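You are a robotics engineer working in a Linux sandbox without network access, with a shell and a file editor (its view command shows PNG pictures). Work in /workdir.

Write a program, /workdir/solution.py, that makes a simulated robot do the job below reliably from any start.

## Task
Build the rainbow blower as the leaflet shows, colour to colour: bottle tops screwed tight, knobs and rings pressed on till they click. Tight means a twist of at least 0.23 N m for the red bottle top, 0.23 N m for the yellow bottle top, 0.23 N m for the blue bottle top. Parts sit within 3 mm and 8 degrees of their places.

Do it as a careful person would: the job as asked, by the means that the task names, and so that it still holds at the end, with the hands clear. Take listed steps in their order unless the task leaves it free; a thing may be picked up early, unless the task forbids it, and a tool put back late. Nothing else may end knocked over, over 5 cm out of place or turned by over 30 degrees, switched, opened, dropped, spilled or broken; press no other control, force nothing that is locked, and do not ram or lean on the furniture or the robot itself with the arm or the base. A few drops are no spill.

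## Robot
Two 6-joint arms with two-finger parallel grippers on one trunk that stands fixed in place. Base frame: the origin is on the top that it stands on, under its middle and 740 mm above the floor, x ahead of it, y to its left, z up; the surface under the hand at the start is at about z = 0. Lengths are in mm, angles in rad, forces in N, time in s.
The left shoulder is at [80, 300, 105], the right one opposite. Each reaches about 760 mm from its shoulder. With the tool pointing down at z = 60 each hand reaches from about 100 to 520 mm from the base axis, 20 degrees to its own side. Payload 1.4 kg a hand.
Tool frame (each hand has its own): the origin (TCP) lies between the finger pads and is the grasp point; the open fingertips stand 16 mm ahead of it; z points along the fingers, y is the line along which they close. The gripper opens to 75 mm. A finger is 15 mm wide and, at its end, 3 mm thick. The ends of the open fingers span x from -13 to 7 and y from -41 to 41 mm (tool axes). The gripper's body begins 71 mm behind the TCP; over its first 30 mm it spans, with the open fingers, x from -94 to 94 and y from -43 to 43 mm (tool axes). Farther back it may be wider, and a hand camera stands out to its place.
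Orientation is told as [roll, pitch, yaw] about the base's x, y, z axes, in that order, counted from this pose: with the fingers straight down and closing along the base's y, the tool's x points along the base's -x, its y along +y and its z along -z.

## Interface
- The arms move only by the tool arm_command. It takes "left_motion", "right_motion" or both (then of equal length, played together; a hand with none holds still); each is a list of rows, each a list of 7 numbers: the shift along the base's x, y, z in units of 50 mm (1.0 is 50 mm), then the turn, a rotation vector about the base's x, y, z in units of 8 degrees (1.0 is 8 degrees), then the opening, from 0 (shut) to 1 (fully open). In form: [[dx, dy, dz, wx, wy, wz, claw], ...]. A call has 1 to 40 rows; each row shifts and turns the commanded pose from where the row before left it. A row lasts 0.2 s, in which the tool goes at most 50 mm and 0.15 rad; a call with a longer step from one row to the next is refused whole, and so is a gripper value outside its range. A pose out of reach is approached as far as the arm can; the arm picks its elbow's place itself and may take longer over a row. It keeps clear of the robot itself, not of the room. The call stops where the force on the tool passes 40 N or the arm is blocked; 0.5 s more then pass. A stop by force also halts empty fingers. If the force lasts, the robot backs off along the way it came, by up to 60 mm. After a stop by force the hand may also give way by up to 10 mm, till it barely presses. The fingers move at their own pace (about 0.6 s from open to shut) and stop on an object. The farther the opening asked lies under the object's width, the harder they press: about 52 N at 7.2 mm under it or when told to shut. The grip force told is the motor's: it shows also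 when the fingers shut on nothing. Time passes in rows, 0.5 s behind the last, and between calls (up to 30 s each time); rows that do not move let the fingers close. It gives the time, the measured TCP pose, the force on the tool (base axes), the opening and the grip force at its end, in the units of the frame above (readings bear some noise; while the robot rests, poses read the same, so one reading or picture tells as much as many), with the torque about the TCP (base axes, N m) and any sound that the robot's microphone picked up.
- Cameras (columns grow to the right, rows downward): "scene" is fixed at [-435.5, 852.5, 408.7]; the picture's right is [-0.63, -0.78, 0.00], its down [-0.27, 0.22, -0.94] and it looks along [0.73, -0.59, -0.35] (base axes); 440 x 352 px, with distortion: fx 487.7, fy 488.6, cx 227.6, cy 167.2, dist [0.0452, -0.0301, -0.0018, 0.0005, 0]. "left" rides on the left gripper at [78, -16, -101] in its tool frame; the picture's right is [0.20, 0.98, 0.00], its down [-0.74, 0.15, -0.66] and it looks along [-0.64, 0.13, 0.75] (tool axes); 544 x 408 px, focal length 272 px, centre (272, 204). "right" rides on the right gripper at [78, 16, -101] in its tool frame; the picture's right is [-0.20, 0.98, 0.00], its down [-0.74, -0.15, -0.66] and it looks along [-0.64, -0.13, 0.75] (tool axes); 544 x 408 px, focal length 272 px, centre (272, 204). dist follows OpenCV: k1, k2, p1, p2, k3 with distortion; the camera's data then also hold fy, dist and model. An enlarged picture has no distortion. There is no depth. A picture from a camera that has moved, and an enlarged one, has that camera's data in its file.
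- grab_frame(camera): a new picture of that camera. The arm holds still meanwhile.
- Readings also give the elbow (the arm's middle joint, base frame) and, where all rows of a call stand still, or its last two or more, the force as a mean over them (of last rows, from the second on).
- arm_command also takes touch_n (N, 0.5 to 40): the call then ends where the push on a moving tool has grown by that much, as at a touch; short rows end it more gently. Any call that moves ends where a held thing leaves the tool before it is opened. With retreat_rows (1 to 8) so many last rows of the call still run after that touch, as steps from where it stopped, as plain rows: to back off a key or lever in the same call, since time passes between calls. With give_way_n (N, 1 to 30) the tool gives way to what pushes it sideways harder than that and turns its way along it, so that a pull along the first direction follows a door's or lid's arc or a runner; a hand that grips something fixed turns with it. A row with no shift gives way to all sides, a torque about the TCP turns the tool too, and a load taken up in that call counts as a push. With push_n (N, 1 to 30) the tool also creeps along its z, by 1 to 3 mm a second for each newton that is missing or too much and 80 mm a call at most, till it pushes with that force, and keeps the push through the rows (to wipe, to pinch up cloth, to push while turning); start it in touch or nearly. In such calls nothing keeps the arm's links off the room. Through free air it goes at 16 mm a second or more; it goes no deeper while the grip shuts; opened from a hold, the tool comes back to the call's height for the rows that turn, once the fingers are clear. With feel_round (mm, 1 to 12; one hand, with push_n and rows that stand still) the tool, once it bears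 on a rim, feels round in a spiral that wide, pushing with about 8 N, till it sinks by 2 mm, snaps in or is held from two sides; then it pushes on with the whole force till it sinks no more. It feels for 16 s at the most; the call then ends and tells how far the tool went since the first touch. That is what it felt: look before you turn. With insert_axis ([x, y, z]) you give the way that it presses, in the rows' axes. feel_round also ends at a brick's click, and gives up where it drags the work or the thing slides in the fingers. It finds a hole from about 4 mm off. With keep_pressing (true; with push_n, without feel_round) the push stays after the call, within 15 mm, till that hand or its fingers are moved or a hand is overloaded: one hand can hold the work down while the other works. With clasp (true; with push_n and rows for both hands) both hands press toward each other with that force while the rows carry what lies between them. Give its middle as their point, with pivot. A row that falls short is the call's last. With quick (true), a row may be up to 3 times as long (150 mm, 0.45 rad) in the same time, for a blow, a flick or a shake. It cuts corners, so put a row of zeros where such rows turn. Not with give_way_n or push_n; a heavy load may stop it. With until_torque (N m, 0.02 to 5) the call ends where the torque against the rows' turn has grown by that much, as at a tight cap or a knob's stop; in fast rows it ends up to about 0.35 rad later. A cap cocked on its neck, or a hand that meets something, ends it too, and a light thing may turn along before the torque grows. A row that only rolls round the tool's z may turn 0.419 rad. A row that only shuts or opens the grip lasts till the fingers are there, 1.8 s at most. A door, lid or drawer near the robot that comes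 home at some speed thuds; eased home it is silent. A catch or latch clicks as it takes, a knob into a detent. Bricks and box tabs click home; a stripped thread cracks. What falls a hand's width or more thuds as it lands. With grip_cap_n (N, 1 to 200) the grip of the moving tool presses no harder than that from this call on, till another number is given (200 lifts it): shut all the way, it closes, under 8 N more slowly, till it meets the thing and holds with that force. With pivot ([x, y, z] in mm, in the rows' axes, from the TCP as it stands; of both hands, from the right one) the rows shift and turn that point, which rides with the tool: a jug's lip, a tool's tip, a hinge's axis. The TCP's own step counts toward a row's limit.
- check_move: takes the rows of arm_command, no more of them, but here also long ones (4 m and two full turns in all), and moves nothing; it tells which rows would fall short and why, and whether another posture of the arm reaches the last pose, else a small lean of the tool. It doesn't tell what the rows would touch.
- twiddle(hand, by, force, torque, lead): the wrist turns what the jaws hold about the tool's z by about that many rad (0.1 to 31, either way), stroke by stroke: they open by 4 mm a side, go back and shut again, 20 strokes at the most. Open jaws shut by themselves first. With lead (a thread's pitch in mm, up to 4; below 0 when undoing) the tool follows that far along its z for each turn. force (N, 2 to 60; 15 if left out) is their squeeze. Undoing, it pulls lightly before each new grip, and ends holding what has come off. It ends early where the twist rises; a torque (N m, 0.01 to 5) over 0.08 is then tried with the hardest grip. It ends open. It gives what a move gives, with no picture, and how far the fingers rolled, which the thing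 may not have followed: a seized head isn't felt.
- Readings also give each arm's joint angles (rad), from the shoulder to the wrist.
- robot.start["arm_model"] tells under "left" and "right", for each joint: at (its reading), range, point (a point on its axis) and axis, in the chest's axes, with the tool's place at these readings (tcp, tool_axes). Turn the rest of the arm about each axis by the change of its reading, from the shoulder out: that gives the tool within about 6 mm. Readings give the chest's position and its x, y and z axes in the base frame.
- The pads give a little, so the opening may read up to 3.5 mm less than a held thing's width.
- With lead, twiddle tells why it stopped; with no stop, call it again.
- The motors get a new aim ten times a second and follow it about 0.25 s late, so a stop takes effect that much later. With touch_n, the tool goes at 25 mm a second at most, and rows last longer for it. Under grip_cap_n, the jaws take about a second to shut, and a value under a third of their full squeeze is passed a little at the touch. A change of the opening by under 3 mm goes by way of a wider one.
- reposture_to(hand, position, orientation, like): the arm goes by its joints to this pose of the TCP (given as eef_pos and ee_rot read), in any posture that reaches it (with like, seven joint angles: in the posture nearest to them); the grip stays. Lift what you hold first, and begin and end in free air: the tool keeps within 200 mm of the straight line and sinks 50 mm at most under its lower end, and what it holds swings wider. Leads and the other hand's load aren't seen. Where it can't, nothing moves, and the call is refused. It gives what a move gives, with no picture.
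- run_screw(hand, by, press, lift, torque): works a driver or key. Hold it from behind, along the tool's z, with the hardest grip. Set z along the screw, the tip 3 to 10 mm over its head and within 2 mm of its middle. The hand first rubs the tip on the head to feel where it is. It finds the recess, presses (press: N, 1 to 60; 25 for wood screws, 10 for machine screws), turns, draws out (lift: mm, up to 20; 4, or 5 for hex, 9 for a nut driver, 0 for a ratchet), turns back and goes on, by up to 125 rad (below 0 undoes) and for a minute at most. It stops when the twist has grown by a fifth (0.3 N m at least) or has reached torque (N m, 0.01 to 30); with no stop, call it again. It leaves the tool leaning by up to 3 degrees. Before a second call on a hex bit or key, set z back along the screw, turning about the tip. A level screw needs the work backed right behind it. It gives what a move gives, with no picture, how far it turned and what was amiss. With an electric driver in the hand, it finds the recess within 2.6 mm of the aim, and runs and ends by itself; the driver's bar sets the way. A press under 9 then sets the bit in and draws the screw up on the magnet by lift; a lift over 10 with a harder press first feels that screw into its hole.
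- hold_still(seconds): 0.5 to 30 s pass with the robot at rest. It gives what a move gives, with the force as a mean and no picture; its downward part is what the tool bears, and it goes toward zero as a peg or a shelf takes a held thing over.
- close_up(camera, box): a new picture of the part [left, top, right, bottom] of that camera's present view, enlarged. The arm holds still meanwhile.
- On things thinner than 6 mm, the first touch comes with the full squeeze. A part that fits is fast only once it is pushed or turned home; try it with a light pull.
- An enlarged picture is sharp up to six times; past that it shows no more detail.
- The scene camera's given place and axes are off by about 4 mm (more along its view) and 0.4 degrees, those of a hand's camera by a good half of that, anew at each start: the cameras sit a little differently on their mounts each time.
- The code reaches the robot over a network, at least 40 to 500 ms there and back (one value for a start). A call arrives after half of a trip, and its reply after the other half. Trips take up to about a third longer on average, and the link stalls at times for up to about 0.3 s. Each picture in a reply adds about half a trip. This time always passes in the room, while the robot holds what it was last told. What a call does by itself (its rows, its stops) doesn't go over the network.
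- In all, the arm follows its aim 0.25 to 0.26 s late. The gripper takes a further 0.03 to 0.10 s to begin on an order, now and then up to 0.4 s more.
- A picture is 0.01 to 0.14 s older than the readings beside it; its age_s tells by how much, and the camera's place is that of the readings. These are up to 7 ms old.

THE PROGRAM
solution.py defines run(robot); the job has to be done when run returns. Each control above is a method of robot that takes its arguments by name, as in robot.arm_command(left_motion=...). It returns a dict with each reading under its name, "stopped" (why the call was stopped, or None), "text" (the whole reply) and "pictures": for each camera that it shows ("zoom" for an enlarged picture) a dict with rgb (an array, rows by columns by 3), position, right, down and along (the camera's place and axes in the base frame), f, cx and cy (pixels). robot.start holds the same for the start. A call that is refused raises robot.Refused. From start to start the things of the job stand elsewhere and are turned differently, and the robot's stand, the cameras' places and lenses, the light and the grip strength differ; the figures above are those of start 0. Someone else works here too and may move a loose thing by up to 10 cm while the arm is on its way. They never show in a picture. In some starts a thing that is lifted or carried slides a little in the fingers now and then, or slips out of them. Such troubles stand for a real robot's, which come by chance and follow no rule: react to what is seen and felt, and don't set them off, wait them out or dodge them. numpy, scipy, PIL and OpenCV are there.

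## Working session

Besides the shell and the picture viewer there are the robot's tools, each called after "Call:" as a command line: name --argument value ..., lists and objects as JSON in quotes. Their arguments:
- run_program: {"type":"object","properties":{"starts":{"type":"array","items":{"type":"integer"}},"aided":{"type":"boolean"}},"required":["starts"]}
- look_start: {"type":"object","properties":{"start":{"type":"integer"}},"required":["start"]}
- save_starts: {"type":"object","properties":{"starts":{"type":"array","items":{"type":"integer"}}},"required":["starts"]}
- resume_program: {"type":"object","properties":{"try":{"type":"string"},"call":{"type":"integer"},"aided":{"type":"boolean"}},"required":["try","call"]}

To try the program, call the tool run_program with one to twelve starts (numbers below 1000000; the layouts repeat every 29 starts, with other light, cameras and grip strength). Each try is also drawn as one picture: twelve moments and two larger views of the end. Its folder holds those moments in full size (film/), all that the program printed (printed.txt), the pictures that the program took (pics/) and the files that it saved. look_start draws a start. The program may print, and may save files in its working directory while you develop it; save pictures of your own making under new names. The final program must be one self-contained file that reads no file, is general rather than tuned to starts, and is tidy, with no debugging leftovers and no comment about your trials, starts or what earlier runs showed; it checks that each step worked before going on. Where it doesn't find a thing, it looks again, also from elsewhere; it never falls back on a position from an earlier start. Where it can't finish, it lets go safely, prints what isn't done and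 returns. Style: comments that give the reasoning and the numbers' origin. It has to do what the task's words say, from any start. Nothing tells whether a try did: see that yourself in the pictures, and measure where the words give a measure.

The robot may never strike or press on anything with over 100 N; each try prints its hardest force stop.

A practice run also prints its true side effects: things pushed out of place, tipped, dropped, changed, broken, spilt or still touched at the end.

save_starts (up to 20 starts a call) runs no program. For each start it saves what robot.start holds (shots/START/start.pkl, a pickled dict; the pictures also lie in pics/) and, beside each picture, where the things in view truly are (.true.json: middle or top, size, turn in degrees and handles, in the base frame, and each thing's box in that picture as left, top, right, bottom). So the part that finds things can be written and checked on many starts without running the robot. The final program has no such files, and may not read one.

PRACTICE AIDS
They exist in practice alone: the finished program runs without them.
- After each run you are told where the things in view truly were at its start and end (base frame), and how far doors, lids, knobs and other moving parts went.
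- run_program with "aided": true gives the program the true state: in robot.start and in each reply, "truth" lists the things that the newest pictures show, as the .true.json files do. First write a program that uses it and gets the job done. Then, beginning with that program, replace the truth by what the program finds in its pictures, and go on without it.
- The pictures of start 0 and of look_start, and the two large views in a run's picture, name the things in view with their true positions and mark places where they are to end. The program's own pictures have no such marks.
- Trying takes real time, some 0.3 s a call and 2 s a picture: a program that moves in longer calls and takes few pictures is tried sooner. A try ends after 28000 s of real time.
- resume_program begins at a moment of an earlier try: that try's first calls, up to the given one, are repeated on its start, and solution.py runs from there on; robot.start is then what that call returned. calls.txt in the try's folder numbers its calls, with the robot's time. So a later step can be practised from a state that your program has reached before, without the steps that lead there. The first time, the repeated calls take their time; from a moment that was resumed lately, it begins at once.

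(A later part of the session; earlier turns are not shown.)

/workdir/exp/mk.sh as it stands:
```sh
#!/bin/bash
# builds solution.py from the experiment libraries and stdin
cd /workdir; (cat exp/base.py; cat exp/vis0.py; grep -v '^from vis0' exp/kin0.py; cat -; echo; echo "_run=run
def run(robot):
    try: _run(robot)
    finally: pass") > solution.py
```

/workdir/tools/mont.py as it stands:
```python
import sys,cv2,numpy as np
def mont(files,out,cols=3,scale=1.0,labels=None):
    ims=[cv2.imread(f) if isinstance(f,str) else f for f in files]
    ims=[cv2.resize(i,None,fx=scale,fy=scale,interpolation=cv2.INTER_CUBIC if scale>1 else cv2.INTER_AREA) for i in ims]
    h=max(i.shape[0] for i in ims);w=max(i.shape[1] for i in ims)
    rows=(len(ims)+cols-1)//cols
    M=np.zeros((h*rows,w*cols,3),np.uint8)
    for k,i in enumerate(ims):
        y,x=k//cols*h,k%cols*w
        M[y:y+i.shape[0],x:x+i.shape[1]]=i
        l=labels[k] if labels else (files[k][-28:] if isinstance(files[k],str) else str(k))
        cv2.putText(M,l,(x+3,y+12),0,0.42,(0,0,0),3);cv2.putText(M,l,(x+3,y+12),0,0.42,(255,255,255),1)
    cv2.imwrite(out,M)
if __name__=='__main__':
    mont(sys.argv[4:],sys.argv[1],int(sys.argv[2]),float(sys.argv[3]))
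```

```bash
cd /workdir; cat src/50_world.py src/60_plan.py
```

```text
# ---------------------------------------------------------------------------------------------
# The map, and the arms' reading errors
# ---------------------------------------------------------------------------------------------

# From one pose to the next a joint's play (most in the first and last) changes its error by:
JOINT_PLAY = np.array([0.17, 0.08, 0.08, 0.1, 0.1, 0.2]) * DEG
KINDS = ('knob', 'valve', 'bottle', 'pad', 'ring')           # in the leaflet's order


class Mark:
    """Something that stood upright and still through several views: x, y, z and heading."""

    def __init__(self, thing):
        self.state = np.r_[thing.place[:2], 0., heading(thing.pose)]
        self.height_doubt = 5. if thing.kind == 'bottle' else 0.2     # it may stand in the holder

    @property
    def pose(self):
        return shift(*self.state[:3]) @ about(Z, self.state[3])


def add_sighting(view, mark, thing, fit, offset=np.eye(4)):
    """Keeps a fitted pose in the camera's frame, where later corrections don't change it."""
    turn = np.kron(np.eye(2), view.axes)
    doubt = np.linalg.inv(turn.T @ fit.certainty @ turn + np.diag([1e-4] * 3 + [1.] * 3))
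    doubt += np.diag([0.3, 0.3, 0.6, 0.1 * DEG, 0.1 * DEG, 0.1 * DEG]) ** 2     # the shapes' own error
    view.sightings.append((mark, offset, inverse(view.pose) @ thing.pose,
                           np.linalg.cholesky(np.linalg.inv(doubt)).T))


def calibrate(arms, views, tolerances=(4, 4)):
    """Finds the reading errors and the marks' places with which all sightings agree best.

    tolerances: for each round, how many mm a sighting may be off and still count half."""
    views = [view for view in views if view.sightings]
    marks = list({id(s[0]): s[0] for view in views for s in view.sightings}.values())
    size = len(ERROR_SIZE)
    first = {id(item): size * i for i, item in enumerate(arms)}
    first.update({id(mark): size * len(arms) + 4 * i for i, mark in enumerate(marks)})
    prior = 1 / np.concatenate([ERROR_SIZE] * len(arms) + [[1e3, 1e3, m.height_doubt, 10] for m in marks]) ** 2
    trials = np.vstack([np.zeros(size), np.diag(ERROR_SIZE) / 100])
    for tolerance in tolerances:
        matrix = np.diag(prior)
        vector = -prior * np.concatenate([arm.error for arm in arms] + [m.state * [0, 0, 1, 0] for m in marks])
        for view in views:
            cameras = view.arm.camera(view.read, view.arm.error + trials)
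            camera, sway = cameras[0], gap(cameras[0], cameras[1:]).T / (ERROR_SIZE / 100)
            turn = np.kron(np.eye(2), camera[:3, :3])
            slopes, misses, plays = [], [], []
            for mark, offset, local, root in view.sightings:
                seen, due = camera @ local, mark.pose @ offset
                miss, way = gap(seen, due), seen[:3, 3] - camera[:3, 3]
                whiten = root @ turn.T / np.hypot(1, norm(np.cross(miss[:3], unit(way))) / tolerance) ** 2
                lever = np.eye(6)
                lever[:3, 3:] = np.cross(way, np.eye(3))
                slope = np.zeros((6, len(prior)))
                a, m = first[id(view.arm)], first[id(mark)]
                slope[:, a:a + size] = lever @ sway
                slope[:3, m:m + 3] = -np.eye(3)
                slope[:, m + 3] = -np.r_[np.cross([0, 0, 1], due[:3, 3] - mark.state[:3]), 0, 0, 1]
                slopes.append(whiten @ slope)
                misses.append(whiten @ miss)
                plays.append(whiten @ lever @ sway[:, :6] * JOINT_PLAY)
            slope, play = np.vstack(slopes), np.vstack(plays)
            weighted = np.linalg.solve(np.eye(len(play)) + play @ play.T, slope).T
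            matrix += weighted @ slope
            vector += weighted @ np.concatenate(misses)
        step = np.linalg.solve(matrix, vector)
        for arm in arms:
            arm.set_error(arm.error + step[first[id(arm)]:][:size])
        for mark in marks:
            mark.state = mark.state + step[first[id(mark)]:][:4]


def groups(spots, radius):
    """Sorts (view, thing, fit) entries into groups that lie together, the best attested first."""
    def worth(group):
        return sum(fit.support ** 3 * min(fit.count, 60) for _, _, fit in group)
    spots, result = list(spots), []
    while spots:
        group = max(([s for s in spots if norm((s[1].place - seed[1].place)[:2]) < radius]
                     for seed in spots), key=worth)
        spots = [s for s in spots if s not in group]
        result.append(group)
    return result


def middle_of(group):
    return np.median([thing.place for _, thing, _ in group], axis=0)


def box_through(places, radius):
    """The box pose that suits most of the fittings found, {(fitting, colour): place}, or None."""
    model = np.array([on_box(*key)[:2, 3] for key in places])
    seen = np.array([place[:2] for place in places.values()])
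    best, most = None, 2.
    for i in range(len(seen)):
        for j in range(i):
            (a, b), (c, d) = seen[i] - seen[j], model[i] - model[j]
            pose = about(Z, np.arctan2(b, a) - np.arctan2(d, c))
            pose[:2, 3] = (seen[i] + seen[j] - pose[:2, :2] @ (model[i] + model[j])) / 2
            votes = (1 / (1 + (norm(model @ pose[:2, :2].T + pose[:2, 3] - seen) / radius) ** 4)).sum()
            if votes > most:
                best, most = pose, votes
    return best


class Solid:
    """A block (three half sizes) or an upright drum (radius and half height) to keep clear of."""

    def __init__(self, pose, half):
        self.pose, self.half = pose, np.array(half, float)

    def distance(self, points):
        local = abs((points - self.pose[:3, 3]) @ self.pose[:3, :3])
        if len(self.half) == 2:
            local = np.stack([np.hypot(local[..., X], local[..., Y]), local[..., Z]], -1)
        beyond = local - self.half
        return norm(np.maximum(beyond, 0)) + np.minimum(beyond.max(-1), 0)


def solids_of(thing):
    if thing.kind == 'box':
        nipple = Solid(thing.pose @ shift(BOX_HALF[X] + 10, BOX_MIDDLE[Y], 16), (10, 5, 5))
        return [Solid(thing.pose @ shift(*BOX_MIDDLE), BOX_HALF), nipple] + [
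            Solid(thing.pose @ on_box(fitting, colour) @ shift(z=7), (radius, 7))
            for fitting, radius in (('socket', 18.3), ('spindle', 4)) for colour in (RED, YELLOW, BLUE)]
    radius, height = BULK[thing.kind]
    if thing.kind == 'bottle':             # neck, shoulder and body
        return [Solid(thing.pose @ shift(z=z), half)
                for z, half in ((12, (14.5, 12)), (34, (21, 10)), (62, (radius, 22)))]
    return [Solid(thing.pose @ shift(z=height / 2), (radius, height / 2))]


class World:
    """Both arms and everything on the table."""

    def __init__(self, robot):
        self.robot = robot
        self.arms = [Arm(robot, side) for side in FOOT]
        self.views = []                    # the whole pictures that serve the calibration
        self.box, self.parts, self.furniture = None, [], []

    @property
    def things(self):
        return [self.box, *self.parts] if self.box else []

    def look(self, arm):
        return View(arm, self.robot.grab_frame(camera=arm.side)['pictures'][arm.side])

    def enlarge(self, view, point, across):
        """A close-up, that many mm across, around a point that the view shows."""
        size = view.size * np.clip(across * view.focal / view.depth(point) / view.size[1], 1 / 5, 0.9)
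        corner = np.clip(view.project(point) - size / 2, 0, view.size - size)
        box = [int(v) for v in (*corner, *(corner + size))]
        return View(view.arm, self.robot.close_up(camera=view.arm.side, box=box)['pictures']['zoom'], view)

    def recalibrate(self, tolerances=(3,)):
        calibrate(self.arms, self.views, tolerances)

    def map_parts(self, rounds):
        """Finds box and upright parts in the views, and calibrates the arms by them.

        Each round names how far heights and places may still be wrong."""
        for slack, radius in rounds:
            spots = {}
            for view in self.views:
                view.sightings = []
                for thing, fit in spot_upright(view, slack):
                    spots.setdefault((thing.kind, thing.colour), []).append((view, thing, fit))
            found = {key: groups(entries, radius) for key, entries in spots.items()}
            pose = box_through({key: middle_of(found[key][0]) for key in found if key[0] not in KINDS},
                               radius / 2)
            if pose is None:
                raise Trouble('the air box was not seen')
            self.box, self.parts = Thing('box', None, pose), []
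            self.box.mark = Mark(self.box)
            for key, candidates in found.items():
                for group in candidates[:3 if key[0] == 'valve' else 1]:
                    if key[0] in KINDS:
                        part = Thing(*key, shift(*middle_of(group)))
                        part.mark = Mark(part)
                        self.parts.append(part)
                    for view, thing, fit in group:
                        if key[0] in KINDS:
                            add_sighting(view, part.mark, thing, fit)
                        else:
                            thing.pose = thing.pose @ about(Z, heading(pose) - heading(thing.pose))
                            add_sighting(view, self.box.mark, thing, fit, on_box(*key))
            self.recalibrate(np.geomspace(radius * 0.7, 3, 4))
            for view in self.views:
                view.locate()
            for thing in self.things:
                thing.pose = thing.mark.pose

    def map_furniture(self):
        """Finds the table's sides, the leaflet and the wooden holder in a plan of the views."""
        cell = 4.
        plan = np.moveaxis(np.mgrid[-80:840:cell, -1000:1000:cell], 0, -1)

        def share(test, height):
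            points = np.dstack([plan, np.full(plan.shape[:2], height)])
            seen, passed = np.zeros((2,) + plan.shape[:2])
            for view in self.views:
                pixels = view.project(points)
                shown = view.shows(pixels) & (view.depth(points) > 50) & (norm(points - view.eye) < 750)
                rgb = view.sample(pixels)
                seen += shown
                passed += shown & test(*tints(rgb), rgb[..., 0] / view.mat)
            return passed / np.maximum(seen, 1)

        def tidy(mask, width):
            return cv2.morphologyEx(np.uint8(mask), cv2.MORPH_OPEN, np.ones((width, width), np.uint8))

        self.mat = tidy(share(lambda a, b, _: (a < -0.13) & (a > -0.35) & (abs(b) < 0.12), 0.) > 0.24, 3)
        self.mat_plan = plan
        sides = plan[0, self.mat.sum(0) * cell > 150, Y]
        self.sides = sides.min(), sides.max()
        self.furniture = [Solid(shift(400, y, 0), (900, 100, 900)) for y in (sides.min() - 100, sides.max() + 100)]
        # The leaflet's foot is where the mat gives way to paper; above it the sheet leans back.
        paper = share(lambda a, b, bright: (a > -0.1) & (a < 0.2) & (abs(b) < 0.3) & (bright > 0.9), 0.) > 0.5
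        hidden = tidy(cv2.morphologyEx(np.uint8(paper), cv2.MORPH_CLOSE, np.ones((9, 9), np.uint8))
                      & (self.mat == 0) & (plan[..., X] > 450), 7)
        foot = np.array([plan[row, column] for column, row in enumerate(hidden.argmax(0))
                         if 0 < plan[row, column, X] < 700 and sides.min() + 50 < plan[row, column, Y] < sides.max() - 50])
        if len(foot) > 25:
            lines = [(slope, np.median(foot[:, X] - slope * foot[:, Y])) for slope in np.arange(-0.3, 0.3, 0.01)]
            on_line = [abs(foot[:, X] - slope * foot[:, Y] - x) < 6 for slope, x in lines]
            best = max(range(len(lines)), key=lambda i: on_line[i].sum())
            (slope, x), ends = lines[best], np.percentile(foot[on_line[best], Y], [2, 98])
            self.furniture.append(Solid(shift(x + slope * ends.mean(), ends.mean()) @ about(Z, -np.arctan(slope))
                                        @ about(Y, 15 * DEG) @ shift(60, 0, 130), (62, np.ptp(ends) / 2 + 20, 155)))
        wood = share(lambda a, b, _: (a > 0.15) & (a < 0.7) & (b < -0.25) & (b > -1) & (b > -2.6 * a), 21.) > 0.55
        wood = tidy(cv2.morphologyEx(np.uint8(wood), cv2.MORPH_CLOSE, np.ones((7, 7), np.uint8)), 5)
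        count, numbers = cv2.connectedComponents(wood)
        for number in range(1, count):
            (x, y), size, turn = cv2.minAreaRect(np.float32(plan[numbers == number]))
            if 120 < max(size) < 320 and min(size) < 100 and x > 0 and sides.min() < y < sides.max():
                self.furniture.append(Solid(shift(x, y, 10.5) @ about(Z, turn * DEG),
                                            (size[0] / 2 + 2, size[1] / 2 + 2, 10.5)))

    def move_box(self, pose):
        """Keeps the box flat on the table, and takes along what is on it."""
        self.box.pose = shift(*pose[:2, 3]) @ about(Z, heading(pose))
        for part in self.parts:
            if part.seat is not None:
                part.pose = self.box.pose @ part.seat

    def others(self, view, *these):
        """All things but these, with held ones where the hand has them."""
        for arm in self.arms:
            if arm.held:
                arm.held.pose = (view.hand_pose if arm is view.arm else arm.pose) @ arm.grasp
        return [thing for thing in self.things if thing not in these]

    def sight_box(self, view):
        """The box's pose as this view has it, or None. What is fast on it counts as part of it."""
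        fast = [part for part in self.parts if part.fast]
        box = self.box.at(self.box.pose)
        box.tubes = np.vstack([box.tubes] + [tubes_of(p.kind, p.colour, p.seat[:3, 3]) for p in fast])
        others = self.others(view, self.box, *fast)
        for afresh in (False, True):
            if afresh:
                places = {(t.kind, t.colour): t.place for t, _ in spot_upright(view, 6) if t.kind not in KINDS}
                box.pose = box_through(places, 6)
                if box.pose is None:
                    return None
            guess = box.pose
            fit = Fit([view], box, others, [5, 5, 3, 0.01, 0.01, 0.03], (10, 6, 3, 2))
            note('box', fit.support, fit.count, gap(guess, box.pose) / [1, 1, 1, DEG, DEG, DEG])
            if fit.support > 0.6 and fit.count > 60:
                self.move_box(box.pose)
                return box.pose

    def sight(self, view, part, doubt, slide=True):
        """The part's pose as a close-up has it, or None if it isn't about where it should be."""
        others = self.others(view, part)
        guesses = [part.at(part.pose), part.at(part.pose)]
        slid = slide and slide_onto(view, guesses[1], view.near(part, others)).score > 0.3
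        zoom = self.enlarge(view, guesses[slid].paint_middle, 2.2 * BULK[part.kind][0] + 40)
        for seen in guesses[slid::-1]:
            fit = Fit([zoom], seen, others, doubt, (8, 4, 2, 1))
            note('sight', str(part), fit.support, fit.count, gap(part.pose, seen.pose) / [1, 1, 1, DEG, DEG, DEG])
            if fit.support > 0.5 and fit.count > 14:
                return seen.pose

    def notice_moves(self, view):
        """Follows loose parts that someone has put elsewhere, as far as the view shows them."""
        known, unseen = set(), []
        for part in self.others(view, self.box):
            guess, near = part.at(part.pose), view.near(part, self.things)
            loose = part.seat is None and part is not view.arm.held
            match = slide_onto(view, guess, near) if loose else Match(view, guess, near)
            if not loose or (match.score > 0.4 and norm(guess.place - part.place) < 9):
                known |= {(part.colour, number) for number in match.numbers}
            else:
                unseen.append(part)
        for thing, fit in spot_upright(view, 4, known):
            alike = [part for part in unseen if (part.kind, part.colour) == (thing.kind, thing.colour)
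                     and norm(part.place - thing.place) < 130]
            if alike and fit.count > 15:
                part = min(alike, key=lambda part: norm(part.place - thing.place))
                note('moved', str(part), thing.place - part.place, fit.support, fit.count)
                part.pose = shift(*thing.place[:2], thing.place[Z] * (thing.place[Z] > 4))
                unseen.remove(part)

    def solids(self, without=()):
        pole = Solid(shift(z=300), (50, 300))
        return [pole, *self.furniture] + [solid for thing in self.things if thing not in without
                                          for solid in solids_of(thing)]


# ---------------------------------------------------------------------------------------------
# Planning
# ---------------------------------------------------------------------------------------------

# The arm as balls (x, y, z, radius) in the frames of its links; a finger's y counts from its pad.
FINGER_BALLS = np.array([(x, radius - 0.5, z, radius) for z, radius, along in (
    (-14, 2, (-5, -1, 3)), (-6, 2.8, (-4, 4, 11)), (4, 3.5, (-4, 8, 20)), (15, 5, (-2, 14, 30)),
    (30, 7.5, (0, 22, 44)), (44, 10, (3, 33, 62)), (60, 12.5, (5, 30, 56, 82))) for x in along], float)
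HAND_BALLS = np.array([(x, y, 74, 18) for x in (12, 45, 78) for y in (-28, 0, 28)]
                      + [(44, 0, z, 32) for z in (105, 140, 175)] + [(-15, 0, 112, 14)], float)
LINK_BALLS = (np.array([(0, 0, z, 42) for z in (50, 105, 160, 215, 264)], float),
              np.array([(0, 0, z, 40) for z in (50, 105, 160, 210, 252)], float),
              np.array([(25, 0, -30, 36), (60, 0, -62, 40)], float))
PARKED = (0, 220, 330, 0, 0)
TURNS = np.arange(0, 360, 7.5) * DEG
TRANSIT_ROOM = 22.       # a moving arm sways and cuts corners by a centimetre or so


def upright(side, swing, reach, height, lean, roll):
    """Joints for a wrist at that swing, reach and height, with the fingers leaning outward."""
    return joints_for(side, shift(*FOOT[side]) @ about(Z, swing) @ shift(reach, 0, height)
                      @ about(Y, -np.asarray(lean)) @ about(Z, roll) @ shift(*-WRIST))


def viewpoint(arm, swing, reach, height, lean, roll):
    """The same in degrees, as told for the left arm and mirrored for the right."""
    sign = np.sign(FOOT[arm.side][Y])
    return upright(arm.side, sign * swing * DEG, reach, height, lean * DEG, sign * roll * DEG)


def balls(arm, joints, opening, load=None):
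    """Centres and radii of the balls that make up the arm: fingers first, upper arm last."""
    upper, fore, pitch, _, hand = arm.links_at(joints)
    finger = FINGER_BALLS + [0, opening / 2, 0, 0]
    side = np.sign(arm.mount[Y, 3])
    riders = [finger, finger * [1, -1, 1, 1], HAND_BALLS, [(-84, 17 * side, 108, 22), (-48, 9 * side, 110, 14)]]
    if load is not None:
        riders.append(load)
    groups_ = ((hand, np.vstack(riders)), (pitch, LINK_BALLS[2]), (fore, LINK_BALLS[1]), (upper, LINK_BALLS[0]))
    return (np.concatenate([apply(link, group[:, :3]) for link, group in groups_], -2),
            np.concatenate([group[:, 3] for _, group in groups_]))


def load_balls(arm):
    """The held part as balls in the hand frame."""
    if arm.held is None:
        return None
    radius, height = BULK[arm.held.kind]
    if 2 * radius < 1.5 * height:
        size, centres = radius, [(0, 0, z) for z in np.linspace(radius * 0.6, height - radius * 0.6, 3)]
    else:
        size = height / 2 + 2
        centres = [(np.cos(a) * (radius - size + 2), np.sin(a) * (radius - size + 2), height / 2)
                   for a in np.arange(8) * np.pi / 4]
    return np.c_[apply(arm.grasp, np.array(centres)), np.full(len(centres), size)]


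class Planner:
    def __init__(self, world):
        self.world = world
        self.random = np.random.default_rng(0)

    def room(self, arm, joints, opening, without=(), loaded=False, table=0., alone=False):
        """The arm's least distance from everything, for each row of joint angles.

        table: how many mm more than they are the fingers count as being above what's under them."""
        centres, radii = balls(arm, joints, opening, load_balls(arm) if loaded else None)
        fingers = np.arange(len(radii)) < 2 * len(FINGER_BALLS)
        raised = centres + np.outer(fingers, [0, 0, table])
        room = raised[..., Z].copy()
        low, high = centres.min((0, 1)) - 90, centres.max((0, 1)) + 90
        for solid in self.world.solids((*without, arm.held)):
            middle = solid.pose[:3, 3]
            if norm(np.clip(middle, low, high) - middle) < norm(solid.half):
                room = np.minimum(room, solid.distance(raised))
        # The hand against its own arm, then the whole arm against the other one.
        own = len(radii) - sum(map(len, LINK_BALLS))
        for side, part in ((arm.side, slice(own)), (self.other(arm).side, slice(None))):
            stand = Solid(shift(*FOOT[side][:2], 75), (52, 75))
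            room[:, part] = np.minimum(room[:, part], stand.distance(centres[:, part]))
        upper = norm(centres[:, :own, None] - centres[:, None, -5:]) - radii[-5:]
        room[:, :own] = np.minimum(room[:, :own], upper.min(-1))
        other = self.other(arm)
        theirs, their_radii = balls(other, viewpoint(other, *PARKED) if alone else other.read, other.opening)
        theirs, their_radii = theirs[their_radii > 12], their_radii[their_radii > 12] + 10
        for centre, radius in zip(theirs, their_radii):
            if ((centre > low) & (centre < high)).all():
                room = np.minimum(room, norm(centres - centre) - radius)
        return (room - radii).min(-1)

    def other(self, arm):
        return next(other for other in self.world.arms if other is not arm)

    def route(self, arm, goal):
        """Corners in joint space from where the arm is to the goal, clear of everything.

        The shortest way through lifted ends and random upright poses is checked leg by leg; a
        leg that is too tight is made dearer, till the shortest way needs no more checks."""
        opening = max(arm.opening, arm.claw * FULL_OPENING)
        ends = np.array([arm.read, goal])
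        end_poses = arm.pose_at(ends)
        end_room = self.room(arm, ends, opening, loaded=True)
        lifted = arm.joints_at(shift(z=np.array([25, 50, 80, 110, 150]))[:, None] @ end_poses).reshape(-1, 6)
        low = [ends[:, 0].min() - 0.3, 200, 270, 0, max(ends[:, 5].min() - 0.6, -1.9)]
        high = [ends[:, 0].max() + 0.3, 470, 440, 0.6, min(ends[:, 5].max() + 0.6, 1.9)]
        stops = np.vstack([lifted, upright(arm.side, *self.random.uniform(low, high, (150, 5)).T)])
        stops = np.vstack([ends, stops[joint_room(stops) > 0.03]])
        stops = stops[np.r_[True, True, self.room(arm, stops[2:], opening, loaded=True) > min(8, *end_room)]]
        cost = norm((stops[:, None] - stops) * [400, 350, 300, 220, 200, 130]) + 50
        checked = np.eye(len(stops), dtype=bool)
        for _ in range(300):
            before = dijkstra(cost, indices=1, return_predecessors=True)[1]
            path = [0]
            while path[-1] != 1:
                path.append(before[path[-1]])
            legs = [(a, b) for a, b in zip(path, path[1:]) if not checked[a, b]]
            if not legs:
                if sum(cost[a, b] for a, b in zip(path, path[1:])) < 1e5:
                    return list(stops[path[1:]])
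                break
            for a, b in legs:
                way = np.linspace(stops[a], stops[b], int(cost[a, b] / 12) + 2)
                away = norm(arm.pose_at(way)[:, None, :3, 3] - end_poses[:, :3, 3])
                wanted = np.minimum(TRANSIT_ROOM, (end_room - 1 + 0.25 * away).min(-1))
                room = self.room(arm, way, opening, loaded=True)
                short = max(0, (wanted - room).max())
                cost[a, b] = cost[b, a] = cost[a, b] + 5 * short ** 2 + 1e5 * (room < np.minimum(wanted, 6)).any()
                checked[a, b] = checked[b, a] = True
        raise Trouble(f'the {arm.side} arm has no free way')

    def stances(self, arm, pose, grasp, opening, without, lift):
        """Rates the ways to have a part at a pose, all round its axis: (hand poses, costs).

        grasp: the part's pose in the hand frame. lift: how far the hand must be able to rise."""
        hands = pose @ about(Z, TURNS) @ inverse(grasp)
        joints = arm.joints_at(np.array([hands, shift(z=lift) @ hands]))
        slack = joint_room(joints).min(0)
        cost = np.full(len(TURNS), np.inf)
        fit = slack > 0.07
        if fit.any():
            fit[fit] = self.room(arm, joints[0, fit], opening, without, alone=True) > 0
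        if fit.any():
            room = self.room(arm, joints[:, fit].reshape(-1, 6), opening, without, table=8., alone=True)
            room = room.reshape(2, -1).min(0)
            cost[fit] = (np.where(room > 1.5, 16 / np.clip(room, 1, 12), np.inf) + 0.15 / np.minimum(slack[fit], 0.25)
                         + 0.4 * joints[0, fit, 5] ** 2 + 0.5 * joints[0, fit, 0] ** 2)
        return hands, cost

    def strokes(self, arm, pose, grasp, without, lift):
        """Rates the ways to begin a clockwise turn of a part: (hand poses, costs, free angles)."""
        hands, cost = self.stances(arm, pose, grasp, FULL_OPENING, without, 8.)
        free = np.isfinite(cost) & (cost < 9)
        spans = (np.cumprod([np.roll(free, k) for k in range(len(TURNS))], axis=0).sum(0) - 1) * TURNS[1]
        begin = np.isfinite(self.stances(arm, pose, grasp, FULL_OPENING, without, lift)[1]) & (spans > 40 * DEG)
        return hands, np.where(begin, 3 + 1.5 * (210 * DEG - spans), np.inf), spans

    def free_spots(self, part, places):
        """Those of the places on the table where there is room for the part and fingers round it."""
        points = np.c_[places, np.full(len(places), 8.)]
        stands = [Solid(shift(*foot), (80, 100)) for foot in FOOT.values()]
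        room = np.min([solid.distance(points) for solid in self.world.solids((part,)) + stands], axis=0)
        return room - BULK[part.kind][0]
```

```bash
cd /workdir; cat src/70_build.py; cat tools/devwrap.py; cat tools/mk.sh; cat tools/lib.py
```

```text
# ---------------------------------------------------------------------------------------------
# Building
# ---------------------------------------------------------------------------------------------

# Viewpoints: swing, wrist's reach and height, lean, roll. They keep the fingertips 140 mm up, and
# vary every joint so that its error can be told from the others'.
VIEWPOINTS = [(0, 410, 350, 20, 0), (0, 380, 335, 8, 50), (0, 290, 330, 0, 105), (-50, 290, 330, 0, 100),
              (-50, 410, 350, 18, 45), (-50, 340, 325, 0, -10), (-50, 300, 330, 0, -100),
              (-10, 280, 330, 0, -100), (-20, 380, 355, 12, -45), PARKED]
OUTER_VIEWPOINTS = [(35, 340, 325, 0, 10), (45, 260, 330, 0, 80), PARKED]

PINCH = np.array([-1., 0., -12.])          # a held part's axis runs through this point of the hand
LEANS = np.array([0, 8, 15, 22, 30, 38]) * DEG
# Fingertips' height above the part's foot (so that they clear its seat), the width between the
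# pads, the opening on the way down and for letting go, and the squeeze in N.
Grip = namedtuple('Grip', 'tips width opening release squeeze')
GRIPS = {'knob': Grip(5., 23.5, 42., 34., 40.), 'valve': Grip(17.5, 14., 36., 21., 25.),
         'bottle': Grip(56., 52.8, 73., 73., 40.), 'pad': Grip(5., 52., 70., 64., 20.),
         'ring': Grip(6., 60., 75., 74., 40.)}
# Height of a part's foot over the box's top where it first meets its seat, where it comes to rest
# under a light push, and when it is home; and the most push that it gets there, in N.
Seat = namedtuple('Seat', 'entry rest home push')
SEATS = {'knob': Seat(12., 0., 0., 22.), 'valve': Seat(14., 0., 0., 4.), 'bottle': Seat(14., 9., 3., 7.),
         'pad': Seat(87., 82., 81., 4.), 'ring': Seat(94., 77., 77., 22.)}
HOVER = 35.
STANDING = [5, 5, 2, 0.01, 0.01, 0.01]     # how far a guess may be off for a part on the table ...
HELD = [3, 3, 3, 0.05, 0.05, 0.05]         # ... and for one in the fingers
SCREW_PUSH = 13.                           # N; its friction keeps the light box from turning along
TIGHT = 0.46                               # N m: twice what is asked, as friction adds up to 0.15


def grasp_for(kind, lean):
    """The part's pose in the hand frame, when the fingers lean that much from its axis."""
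    lowest_corner = 4 * np.cos(lean) + 6 * abs(np.sin(lean))          # of the fingertip, under PINCH
    return shift(*PINCH) @ about(Y, lean) @ shift(z=-GRIPS[kind].tips - lowest_corner)


def seat_for(kind, colour, height):
    return on_box('spindle' if kind == 'knob' else 'socket', colour) @ shift(z=height)


def stood_at(pose, seat):
    """The pose moved onto the seat's origin and axis, without a turn about that axis."""
    return make_pose(with_axis(pose, seat[:3, Z])[:3, :3], seat[:3, 3])


class Builder:
    def __init__(self, robot):
        self.robot = robot
        self.world = World(robot)
        self.planner = Planner(self.world)

    # ----- Looking -----

    def survey(self):
        world = self.world
        for arm in world.arms:
            views = [View(arm, self.robot.start['pictures'][arm.side])]
            for stop in VIEWPOINTS:
                arm.travel([viewpoint(arm, *stop)])
                views.append(world.look(arm))
            ok = find_mount(arm, views)
            note('mount', arm.side, ok, arm.mount[:3, 3] - arm.told_mount[:3, 3])
            for view in views:
                view.locate()
            world.views += views
        world.map_parts(((40, 60), (12, 20)))
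        world.map_furniture()
        for arm, side in zip(world.arms, world.sides[::-1]):
            if abs(side) > 640:            # the outer viewpoints need that much table
                for stop in OUTER_VIEWPOINTS:
                    arm.travel([viewpoint(arm, *stop)])
                    world.views.append(world.look(arm))
        world.map_parts(((6, 12),))
        world.map_furniture()
        note('map', len(world.parts), [f'{p} {p.place.round()}' for p in world.parts])

    def find(self, kind, colour):
        """The loose parts that could serve."""
        parts = [part for part in self.world.parts if part.kind == kind and part.seat is None
                 and part.colour in (colour, WHITE)]
        if not parts:
            raise Trouble('it was not seen')
        return parts

    def box_in(self, view):
        pose = self.world.sight_box(view)
        if pose is None:
            raise Trouble('the air box is not where it was')
        return pose

    # ----- Moving parts about -----

    def go(self, arm, pose):
        other = self.planner.other(arm)
        self.park(other)
        arm.travel(self.planner.route(arm, arm.joints_at(pose)))

    def park(self, arm):
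        goal = viewpoint(arm, *PARKED)
        if abs(arm.read - goal).max() > 0.1:
            arm.travel(self.planner.route(arm, goal))

    def puts(self, arm, part, grasp, goal, joining):
        """Rates the hand poses that have the part at the goal."""
        seat = SEATS[part.kind]
        lift = seat.entry - seat.rest + 22 if joining else HOVER
        if joining and part.kind == 'bottle':
            return self.planner.strokes(arm, goal, grasp, (part,), lift)[:2]
        return self.planner.stances(arm, goal, grasp, GRIPS[part.kind].release, (part,), lift)

    def takes(self, part):
        """Each arm's best way to take the part with each lean: (cost, arm, grasp, hand pose)."""
        found = []
        for arm in self.world.arms:
            for lean in LEANS:
                grasp = grasp_for(part.kind, lean)
                hands, cost = self.planner.stances(arm, part.pose, grasp, GRIPS[part.kind].opening, (part,), HOVER)
                if np.isfinite(cost.min()):
                    found.append((cost.min() + 3 * (lean - 12 * DEG) ** 2, arm, grasp, hands[cost.argmin()]))
        return found

    def best_move(self, part, takes, goal, joining):
        """The cheapest of these takes for bringing the part to the goal, with its whole cost."""
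        rated = [(cost + self.puts(arm, part, grasp, goal, joining)[1].min(), arm, grasp, hand)
                 for cost, arm, grasp, hand in takes]
        return min(rated, key=lambda move: move[0], default=(np.inf,))

    def spots(self, part, near, count):
        """Free places on the table, the roomiest and nearest to a point first."""
        places = np.mgrid[160:520:20, self.world.sides[0] + 80:self.world.sides[1] - 80:20].reshape(2, -1).T
        room = self.planner.free_spots(part, places)
        cost = np.where(room > 14, norm(places - near[:2]) / 5 - np.minimum(room, 50), np.inf)
        found = []
        while len(found) < count and np.isfinite(cost.min()):
            found.append(shift(*places[cost.argmin()]))
            cost[norm(places - places[cost.argmin()]) < 50] = np.inf
        return found

    def choose(self, kind, colour):
        """Which part to take, how, and where to put it down if no one arm can take it to its seat."""
        seat = self.world.box.pose @ seat_for(kind, colour, SEATS[kind].rest)
        takes = {part: self.takes(part) for part in self.find(kind, colour)}
        moves = [(*self.best_move(part, takes[part], seat, True), part, None) for part in takes]
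        if min(move[0] for move in moves) > 12:
            for part in takes:
                for spot in self.spots(part, (seat[:3, 3] + [330, 0, 0]) / 2 * [1, 0.4, 0], 5):
                    cost, *move = self.best_move(part, takes[part], spot, False)
                    if np.isfinite(cost):
                        there, part.pose = part.pose, spot
                        cost += self.best_move(part, self.takes(part), seat, True)[0]
                        part.pose = there
                        moves.append((cost + 2, *move, part, spot))
        cost, *move = min(moves, key=lambda move: move[0])
        if not np.isfinite(cost):
            raise Trouble('neither arm can reach it')
        note('choose', cost, move[0].side, round(tilt(move[1]) / DEG), move[3].place, None if move[4] is None else move[4][:2, 3])
        return move

    def grip(self, arm, part, grasp, hand):
        """Closes the fingers on a part; False if it has been moved and needs a new plan."""
        world, grip, planned = self.world, GRIPS[part.kind], part.place.copy()
        arm.claw = grip.opening / FULL_OPENING
        self.go(arm, shift(z=HOVER) @ hand)
        for lift in (9, 0):
            view = world.look(arm)
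            if part.seat is not None:
                self.box_in(view)
            elif lift:
                world.notice_moves(view)
            if norm(part.place - planned) > 12:
                return False
            seen = world.sight(view, part, STANDING)
            if seen is None:
                raise Trouble(f'the {part} is not where it was')
            aim = shift(*seen[:3, 3] - planned + [0, 0, lift]) @ hand
            arm.settle(aim, PINCH, *((3, 3) if lift else (1.3, 1.5)))
        arm.grasp = inverse(arm.pose) @ seen
        arm.set_fingers(0, grip_cap_n=grip.squeeze)
        note('gripped', arm.opening, arm.grasp[:3, 3] - grasp[:3, 3])
        if abs(arm.opening - grip.width + 1) > 3.5:
            raise Trouble(f'the fingers closed to {arm.opening:.0f} mm, not on the {part}')
        arm.held = part
        arm.grasp = shift(y=-arm.grasp[Y, 3]) @ arm.grasp        # the pads have centred it
        return True

    def check_grasp(self, arm, view):
        """Measures how the part lies in the fingers; it may have slid."""
        seen = self.world.sight(view, arm.held, HELD, slide=False)
        if seen is None:
            raise Trouble(f'the {arm.held} has slid far in the fingers')
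        arm.grasp = inverse(view.hand_pose) @ seen

    def carry(self, arm, goal, joining):
        """Brings the held part to hover over the goal."""
        part, seat = arm.held, SEATS[arm.held.kind]
        hands, cost = self.puts(arm, part, arm.grasp, goal, joining)
        if not np.isfinite(cost.min()):
            raise Trouble(f'the {arm.side} arm can not bring the {part} there')
        self.go(arm, shift(z=seat.entry - seat.rest + 20 if joining else 25) @ hands[cost.argmin()])

    def lower(self, arm, seat, push):
        """Lowers the held part along the seat's axis till it snaps or bears that push.

        Gives its height over the seat."""
        arm.heard, idle = '', arm.force[Z]
        for _ in range(22):
            now = arm.pose @ arm.grasp
            height = (inverse(seat) @ now)[Z, 3]
            note('lower', (inverse(seat) @ now)[:3, 3], arm.force, arm.heard)
            bearing = arm.force[Z] - max(idle, 0)
            if 'snap' in arm.heard or bearing > push or height < -5:
                break
            arm.glide(shift(z=-3.5 if bearing < 6 else -5) @ arm.pose, speed=15, rest=2)
        return height

    def let_go(self, arm):
        """Takes the push off, opens the fingers and lifts them clear."""
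        part = arm.held
        if arm.force[Z] > 4:
            arm.press(3 - arm.force[Z])
        part.pose = arm.pose @ arm.grasp
        arm.held = None
        arm.set_fingers(GRIPS[part.kind].release)
        self.rise(arm, HOVER)

    def rise(self, arm, height):
        """Straight up by that much, or as far as the arm gets."""
        lifts = np.linspace(0, height, 8)[1:]
        within = joint_room(arm.joints_at(shift(z=lifts) @ arm.pose)) > 0.01
        if within[0]:
            arm.glide(shift(z=lifts[np.cumprod(within).sum() - 1]) @ arm.pose, speed=90, rest=0)

    def set_down(self, arm, spot):
        part = arm.held
        self.carry(arm, spot, False)
        self.check_grasp(arm, self.world.look(arm))
        arm.settle(stood_at(arm.pose @ arm.grasp, spot @ shift(z=5)) @ inverse(arm.grasp), arm.grasp[:3, 3], 3, 3)
        self.lower(arm, spot, 3.)
        self.let_go(arm)
        part.pose = shift(*part.place[:2])

    # ----- Joining -----

    def join(self, arm, colour):
        """Puts the held part into its seat, and presses it home unless it is to be screwed."""
        part, world, levels = arm.held, self.world, SEATS[arm.held.kind]
        self.carry(arm, world.box.pose @ seat_for(part.kind, colour, levels.rest), True)
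        for attempt in range(4):
            for above in (7, 3):
                view = world.look(arm)
                self.check_grasp(arm, view)
                planned = world.box.pose
                seat = self.box_in(view) @ seat_for(part.kind, colour, 0)
                if norm(world.box.place - planned[:3, 3]) > 15:
                    raise Trouble('the air box has been moved')
                now = arm.pose @ arm.grasp
                note('off', (inverse(seat) @ now)[:3, 3], tilt(inverse(seat) @ now) / DEG)
                aim = stood_at(now, seat @ shift(z=levels.entry + above))
                arm.settle(aim @ inverse(arm.grasp), arm.grasp[:3, 3], 1.5 if above > 5 else 0.6, 2.5)
            height = self.lower(arm, seat, min(levels.push, 7.))
            if height < levels.entry - 3 and 'snap' not in arm.heard and levels.push > 7:
                height = self.lower(arm, seat, levels.push - arm.force[Z])
            if 'snap' in arm.heard or height < levels.rest + 2.5:
                break
            note('stuck', height)
            self.rise(arm, levels.entry + 12 - height)
        else:
            raise Trouble(f'the {part} does not go into its seat')
        if part.kind == 'bottle':
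            part.seat, part.turned = seat_for('bottle', colour, levels.rest), 0.
            self.screw(arm, part)
            return
        self.let_go(arm)
        part.seat = seat_for(part.kind, colour, levels.home)
        self.confirm(arm, part)

    def confirm(self, arm, part):
        """Looks whether a part that has been let go sits in its place."""
        view = self.world.look(arm)
        seat = self.box_in(view) @ part.seat
        part.pose = seat
        seen = self.world.sight(view, part, [1, 1, 3, 0.05, 0.05, 0.05], slide=False)
        note('confirm', None if seen is None else gap(seat, seen) / [1, 1, 1, DEG, DEG, DEG])
        part.fast = True

    def screw(self, arm, part):
        """One clockwise stroke on the held bottle top, as far as the wrist gets or till it is tight."""
        arm.press(np.clip(SCREW_PUSH - arm.force[Z], 0, 13))
        tight = False
        while not tight:
            step = (22 if part.turned < 640 * DEG else 7 if arm.torque[Z] < 0.2 else 3) * DEG
            # The hand can't know the thread's axis exactly, so it gives way to side loads (the arm
            # has about 3 N/mm and 60 N m/rad there), and keeps up its push.
            ease = np.r_[0.25 * arm.force[:2], np.clip(0.7 * (arm.force[Z] - SCREW_PUSH), -3, 3),
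                         0.012 * arm.torque[:2], 0]
            poses = [nudge(arm.pose @ arm.grasp @ about(Z, -step * share) @ inverse(arm.grasp), ease * share)
                     for share in (0.25, 0.5, 0.75, 1)]
            path = arm.joints_at(np.array(poses))
            if joint_room(path).min() < 0.05 or self.planner.room(arm, path[-1:], FULL_OPENING, (part,))[0] < 2:
                break
            before = arm.pose
            arm.follow(path, rest=3, until_torque=0.4)
            part.turned -= gap(before, arm.pose)[5]
            note('turn', round(part.turned / DEG), (arm.pose @ arm.grasp)[:3, 3] - self.world.box.pose[:3] @ part.seat[:, 3], arm.force, arm.torque, arm.reply['stopped'] or '')
            tight = arm.torque[Z] > TIGHT
        levels = SEATS['bottle']
        part.seat[Z, 3] = BOX_TOP + max(levels.home, levels.rest - part.turned / (120 * DEG))
        self.let_go(arm)
        self.world.move_box(self.world.box.pose)
        if tight:
            self.confirm(arm, part)

    def regrip(self, part):
        """Takes a bottle top in its socket so that the longest stroke can follow."""
        moves = []
        for arm in self.world.arms:
            for lean in LEANS[1:-1]:
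                grasp = grasp_for(part.kind, lean)
                hands, cost, _ = self.planner.strokes(arm, part.pose, grasp, (part,), HOVER)
                away = norm(arm.pose[:3, 3] - part.place) > 200
                moves.append((cost.min() + 6 * (lean - 15 * DEG) ** 2 + 0.7 * away, arm, grasp, hands[cost.argmin()]))
        cost, arm, grasp, hand = min(moves, key=lambda move: move[0])
        note('regrip', cost, arm.side, round(tilt(grasp) / DEG))
        if not np.isfinite(cost):
            raise Trouble(f'neither arm can turn the {part}')
        if self.grip(arm, part, grasp, hand):
            self.screw(arm, part)

    # ----- The job -----

    def seated(self, kind, colour):
        place = seat_for(kind, colour, 0)[:2, 3]
        return next((part for part in self.world.parts if part.kind == kind and part.seat is not None
                     and norm(part.seat[:2, 3] - place) < 1), None)

    def advance(self, kind, colour):
        """One more move towards having that part fast in that colour's place."""
        part = self.seated(kind, colour)
        if part:
            return self.regrip(part)
        arm, grasp, hand, part, spot = self.choose(kind, colour)
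        if self.grip(arm, part, grasp, hand):
            self.rise(arm, 25)
            if spot is None:
                self.join(arm, colour)
            else:
                self.set_down(arm, spot)

    def recover(self):
        """Frees both hands after a trouble."""
        for arm in self.world.arms:
            part = arm.held
            if part and arm.opening < GRIPS[part.kind].width - 5:
                part.pose, arm.held = shift(*(arm.pose @ arm.grasp)[:2, 3]), None
            elif part and part.seat is not None:
                self.let_go(arm)
            elif part:
                self.rise(arm, 25)
                self.set_down(arm, self.spots(part, arm.pose[:3, 3], 1)[0])
            self.rise(arm, 40 * (arm.pose[Z, 3] < 150))

    def build(self):
        """Goes through the leaflet; gives what isn't done."""
        self.survey()
        undone = []
        for kind in KINDS:
            for colour in (RED, YELLOW, BLUE):
                print('STEP', kind, COLOUR_NAMES[colour])
                troubles = 0
                for _ in range(16):
                    part = self.seated(kind, colour)
                    if (part and part.fast) or troubles > 2:
                        break
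                    try:
                        self.advance(kind, colour)
                    except Trouble as trouble:
                        print('TROUBLE', trouble)
                        troubles += 1
                        self.recover()
                if not (part and part.fast):
                    undone.append(f'{COLOUR_NAMES[colour]} {kind}')
        for arm in self.world.arms:
            self.park(arm)
        return undone


def run(robot):
    undone = Builder(robot).build()
    print('Not done: ' + ', '.join(undone) if undone else 'The blower is built.')


# ---- development only: log every call, and the program's prints, to files ----
import json as _json, time as _time, builtins as _bi, traceback as _tb
_log = None
_clock = [0., 0]
def print(*a, **k):
    _bi.print(f'[{_clock[1]:4d} {_clock[0]:6.1f}]', *a, file=_out, flush=True)
def _brief(): _bi.print(' | '.join(l[14:].strip()[:90] for l in open('out.txt') if 'TROUBLE' in l or 'Not done' in l or 'is built' in l)[:700])
def note(*a):
    print('  .', *[np.round(x, 2).tolist() if isinstance(x, np.ndarray) else round(x, 2) if isinstance(x, float) else x for x in a])
class _Proxy:
    def __init__(s, r):
        s._r = r; s.start = r.start; s.Refused = r.Refused; s.truth = {}
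        s._f = open('log.jsonl', 'w')
    def __getattr__(s, name):
        def call(**k):
            t = _time.time(); r = getattr(s._r, name)(**k); _clock[1] += 1
            _clock[0] = r.get('time_s', _clock[0])
            d = {a: b for a, b in r.items() if a not in ('pictures',)}
            d['pics'] = {c: {a: b for a, b in p.items() if a != 'rgb'} for c, p in (r.get('pictures') or {}).items()}
            for c, p in (r.get('pictures') or {}).items():
                cv2.imwrite(f'p{_clock[1]:04d}.png', np.ascontiguousarray(p['rgb'][..., ::-1]))
            d.update(call=name, n=_clock[1], real=_time.time() - t, args=k)
            s._f.write(_json.dumps(d, default=lambda o: o.tolist()) + '\n'); s._f.flush()
            if 'truth' in r: s.truth = r['truth']
            return r
        return call
_run = run
def run(robot):
    global _out
    _out = open('out.txt', 'w')
    import pickle
    pickle.dump(robot.start, open('start.pkl', 'wb'))
    t = _time.time(); c = _time.process_time()
    try:
        _run(_Proxy(robot))
    except Exception:
        print(_tb.format_exc()); _bi.print(_tb.format_exc()[-250:])
    _brief()
    _bi.print('real %.0f cpu %.0f sim %.0f calls %d' % (_time.time() - t, _time.process_time() - c, *_clock))
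#!/bin/bash
# dev build: modules (+ optional experiment file) + logging wrapper
cd /workdir; cat src/*.py $1 tools/devwrap.py > solution.py; python3 -c "import ast;ast.parse(open('solution.py').read())"; wc -l solution.py
import glob,json,pickle,sys
sys.path.insert(0,'/workdir/tools')
exec(compile(''.join(open(f).read() for f in sorted(glob.glob('/workdir/src/*.py'))),'/tmp/all.py','exec'))
open('/tmp/all.py','w').write(''.join(open(f).read() for f in sorted(glob.glob('/workdir/src/*.py'))))
from mont import mont
np.set_printoptions(precision=2,suppress=True,linewidth=170)
def note(*a): print('  .', *[np.round(x, 2).tolist() if isinstance(x, np.ndarray) else round(x, 2) if isinstance(x, float) else x for x in a])
class Fake:
    def __init__(s,start): s.start=start
def load_run(d):
    L=[json.loads(l) for l in open(d+'/log.jsonl')]
    return pickle.load(open(d+'/start.pkl','rb')),L
def picture(d,r):
    p=dict(list(r['pics'].values())[0]);p['rgb']=cv2.imread(f"{d}/p{r['n']:04d}.png")[...,::-1];return p
KIND={'tap knob':'knob','check valve':'valve','bottle top':'bottle','terry pad':'pad','clamp ring':'ring'}
def truth_things(T):
    out=[]
    for t in T:
        n=t['name'];c=np.array(t['centre'])
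        if n=='air box':
            out.append(Thing('box',None,shift(c[0],c[1],0)@about(Z,t['yaw']*DEG)@shift(-10,22,0)));continue
        for k,v in KIND.items():
            if n.endswith(k):
                th=Thing(v,COLOUR_NAMES.index(n.split()[0]) if v!='valve' else WHITE,shift(c[0],c[1],t['foot_top_z'][0]));th.t=t;out.append(th)
    return out
def all_truth(s,L):
    T={}
    for r in [s]+L:
        for t in r.get('truth') or []: T[(t['name'],tuple(t['centre']))]=t
    return list(T.values())
def draw(view,things,k=1,others=None):
    im=cv2.resize(np.uint8(np.clip(view.rgb[...,::-1],0,255)),None,fx=k,fy=k,interpolation=cv2.INTER_CUBIC)
    cv2.drawContours(im,cv2.findContours(cv2.resize(np.uint8(view.hand),None,fx=k,fy=k),cv2.RETR_LIST,cv2.CHAIN_APPROX_SIMPLE)[0],-1,(255,0,255),1)
    for t in things:
        P=outline(view,t,view.near(t,things if others is None else others))[0]
        for u in view.project(apply(t.pose,P)): cv2.circle(im,tuple(np.int32((u+.5)*k)),0 if k<2 else 1,(0,255,0),-1)
        if len(P): cv2.putText(im,t.kind,tuple(np.int32(view.project(t.place)*k)),0,.4,(255,255,255))
    return im
def replay(d):
    s,L=load_run(d);A={k:Arm(Fake(s),k) for k in FOOT};V=[];whole={}
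    for r in L:
        if 'left_eef_pos' in r:
            for a in A.values(): a.take_readings(r)
        if r['call'] in('grab_frame','close_up'):
            side=r['args']['camera']
            v=View(A[side],picture(d,r),whole[side] if r['call']=='close_up' else None);v.n=r['n'];v.truth=r.get('truth');V.append(v)
            if r['call']=='grab_frame': whole[side]=v
    return s,L,A,V
```

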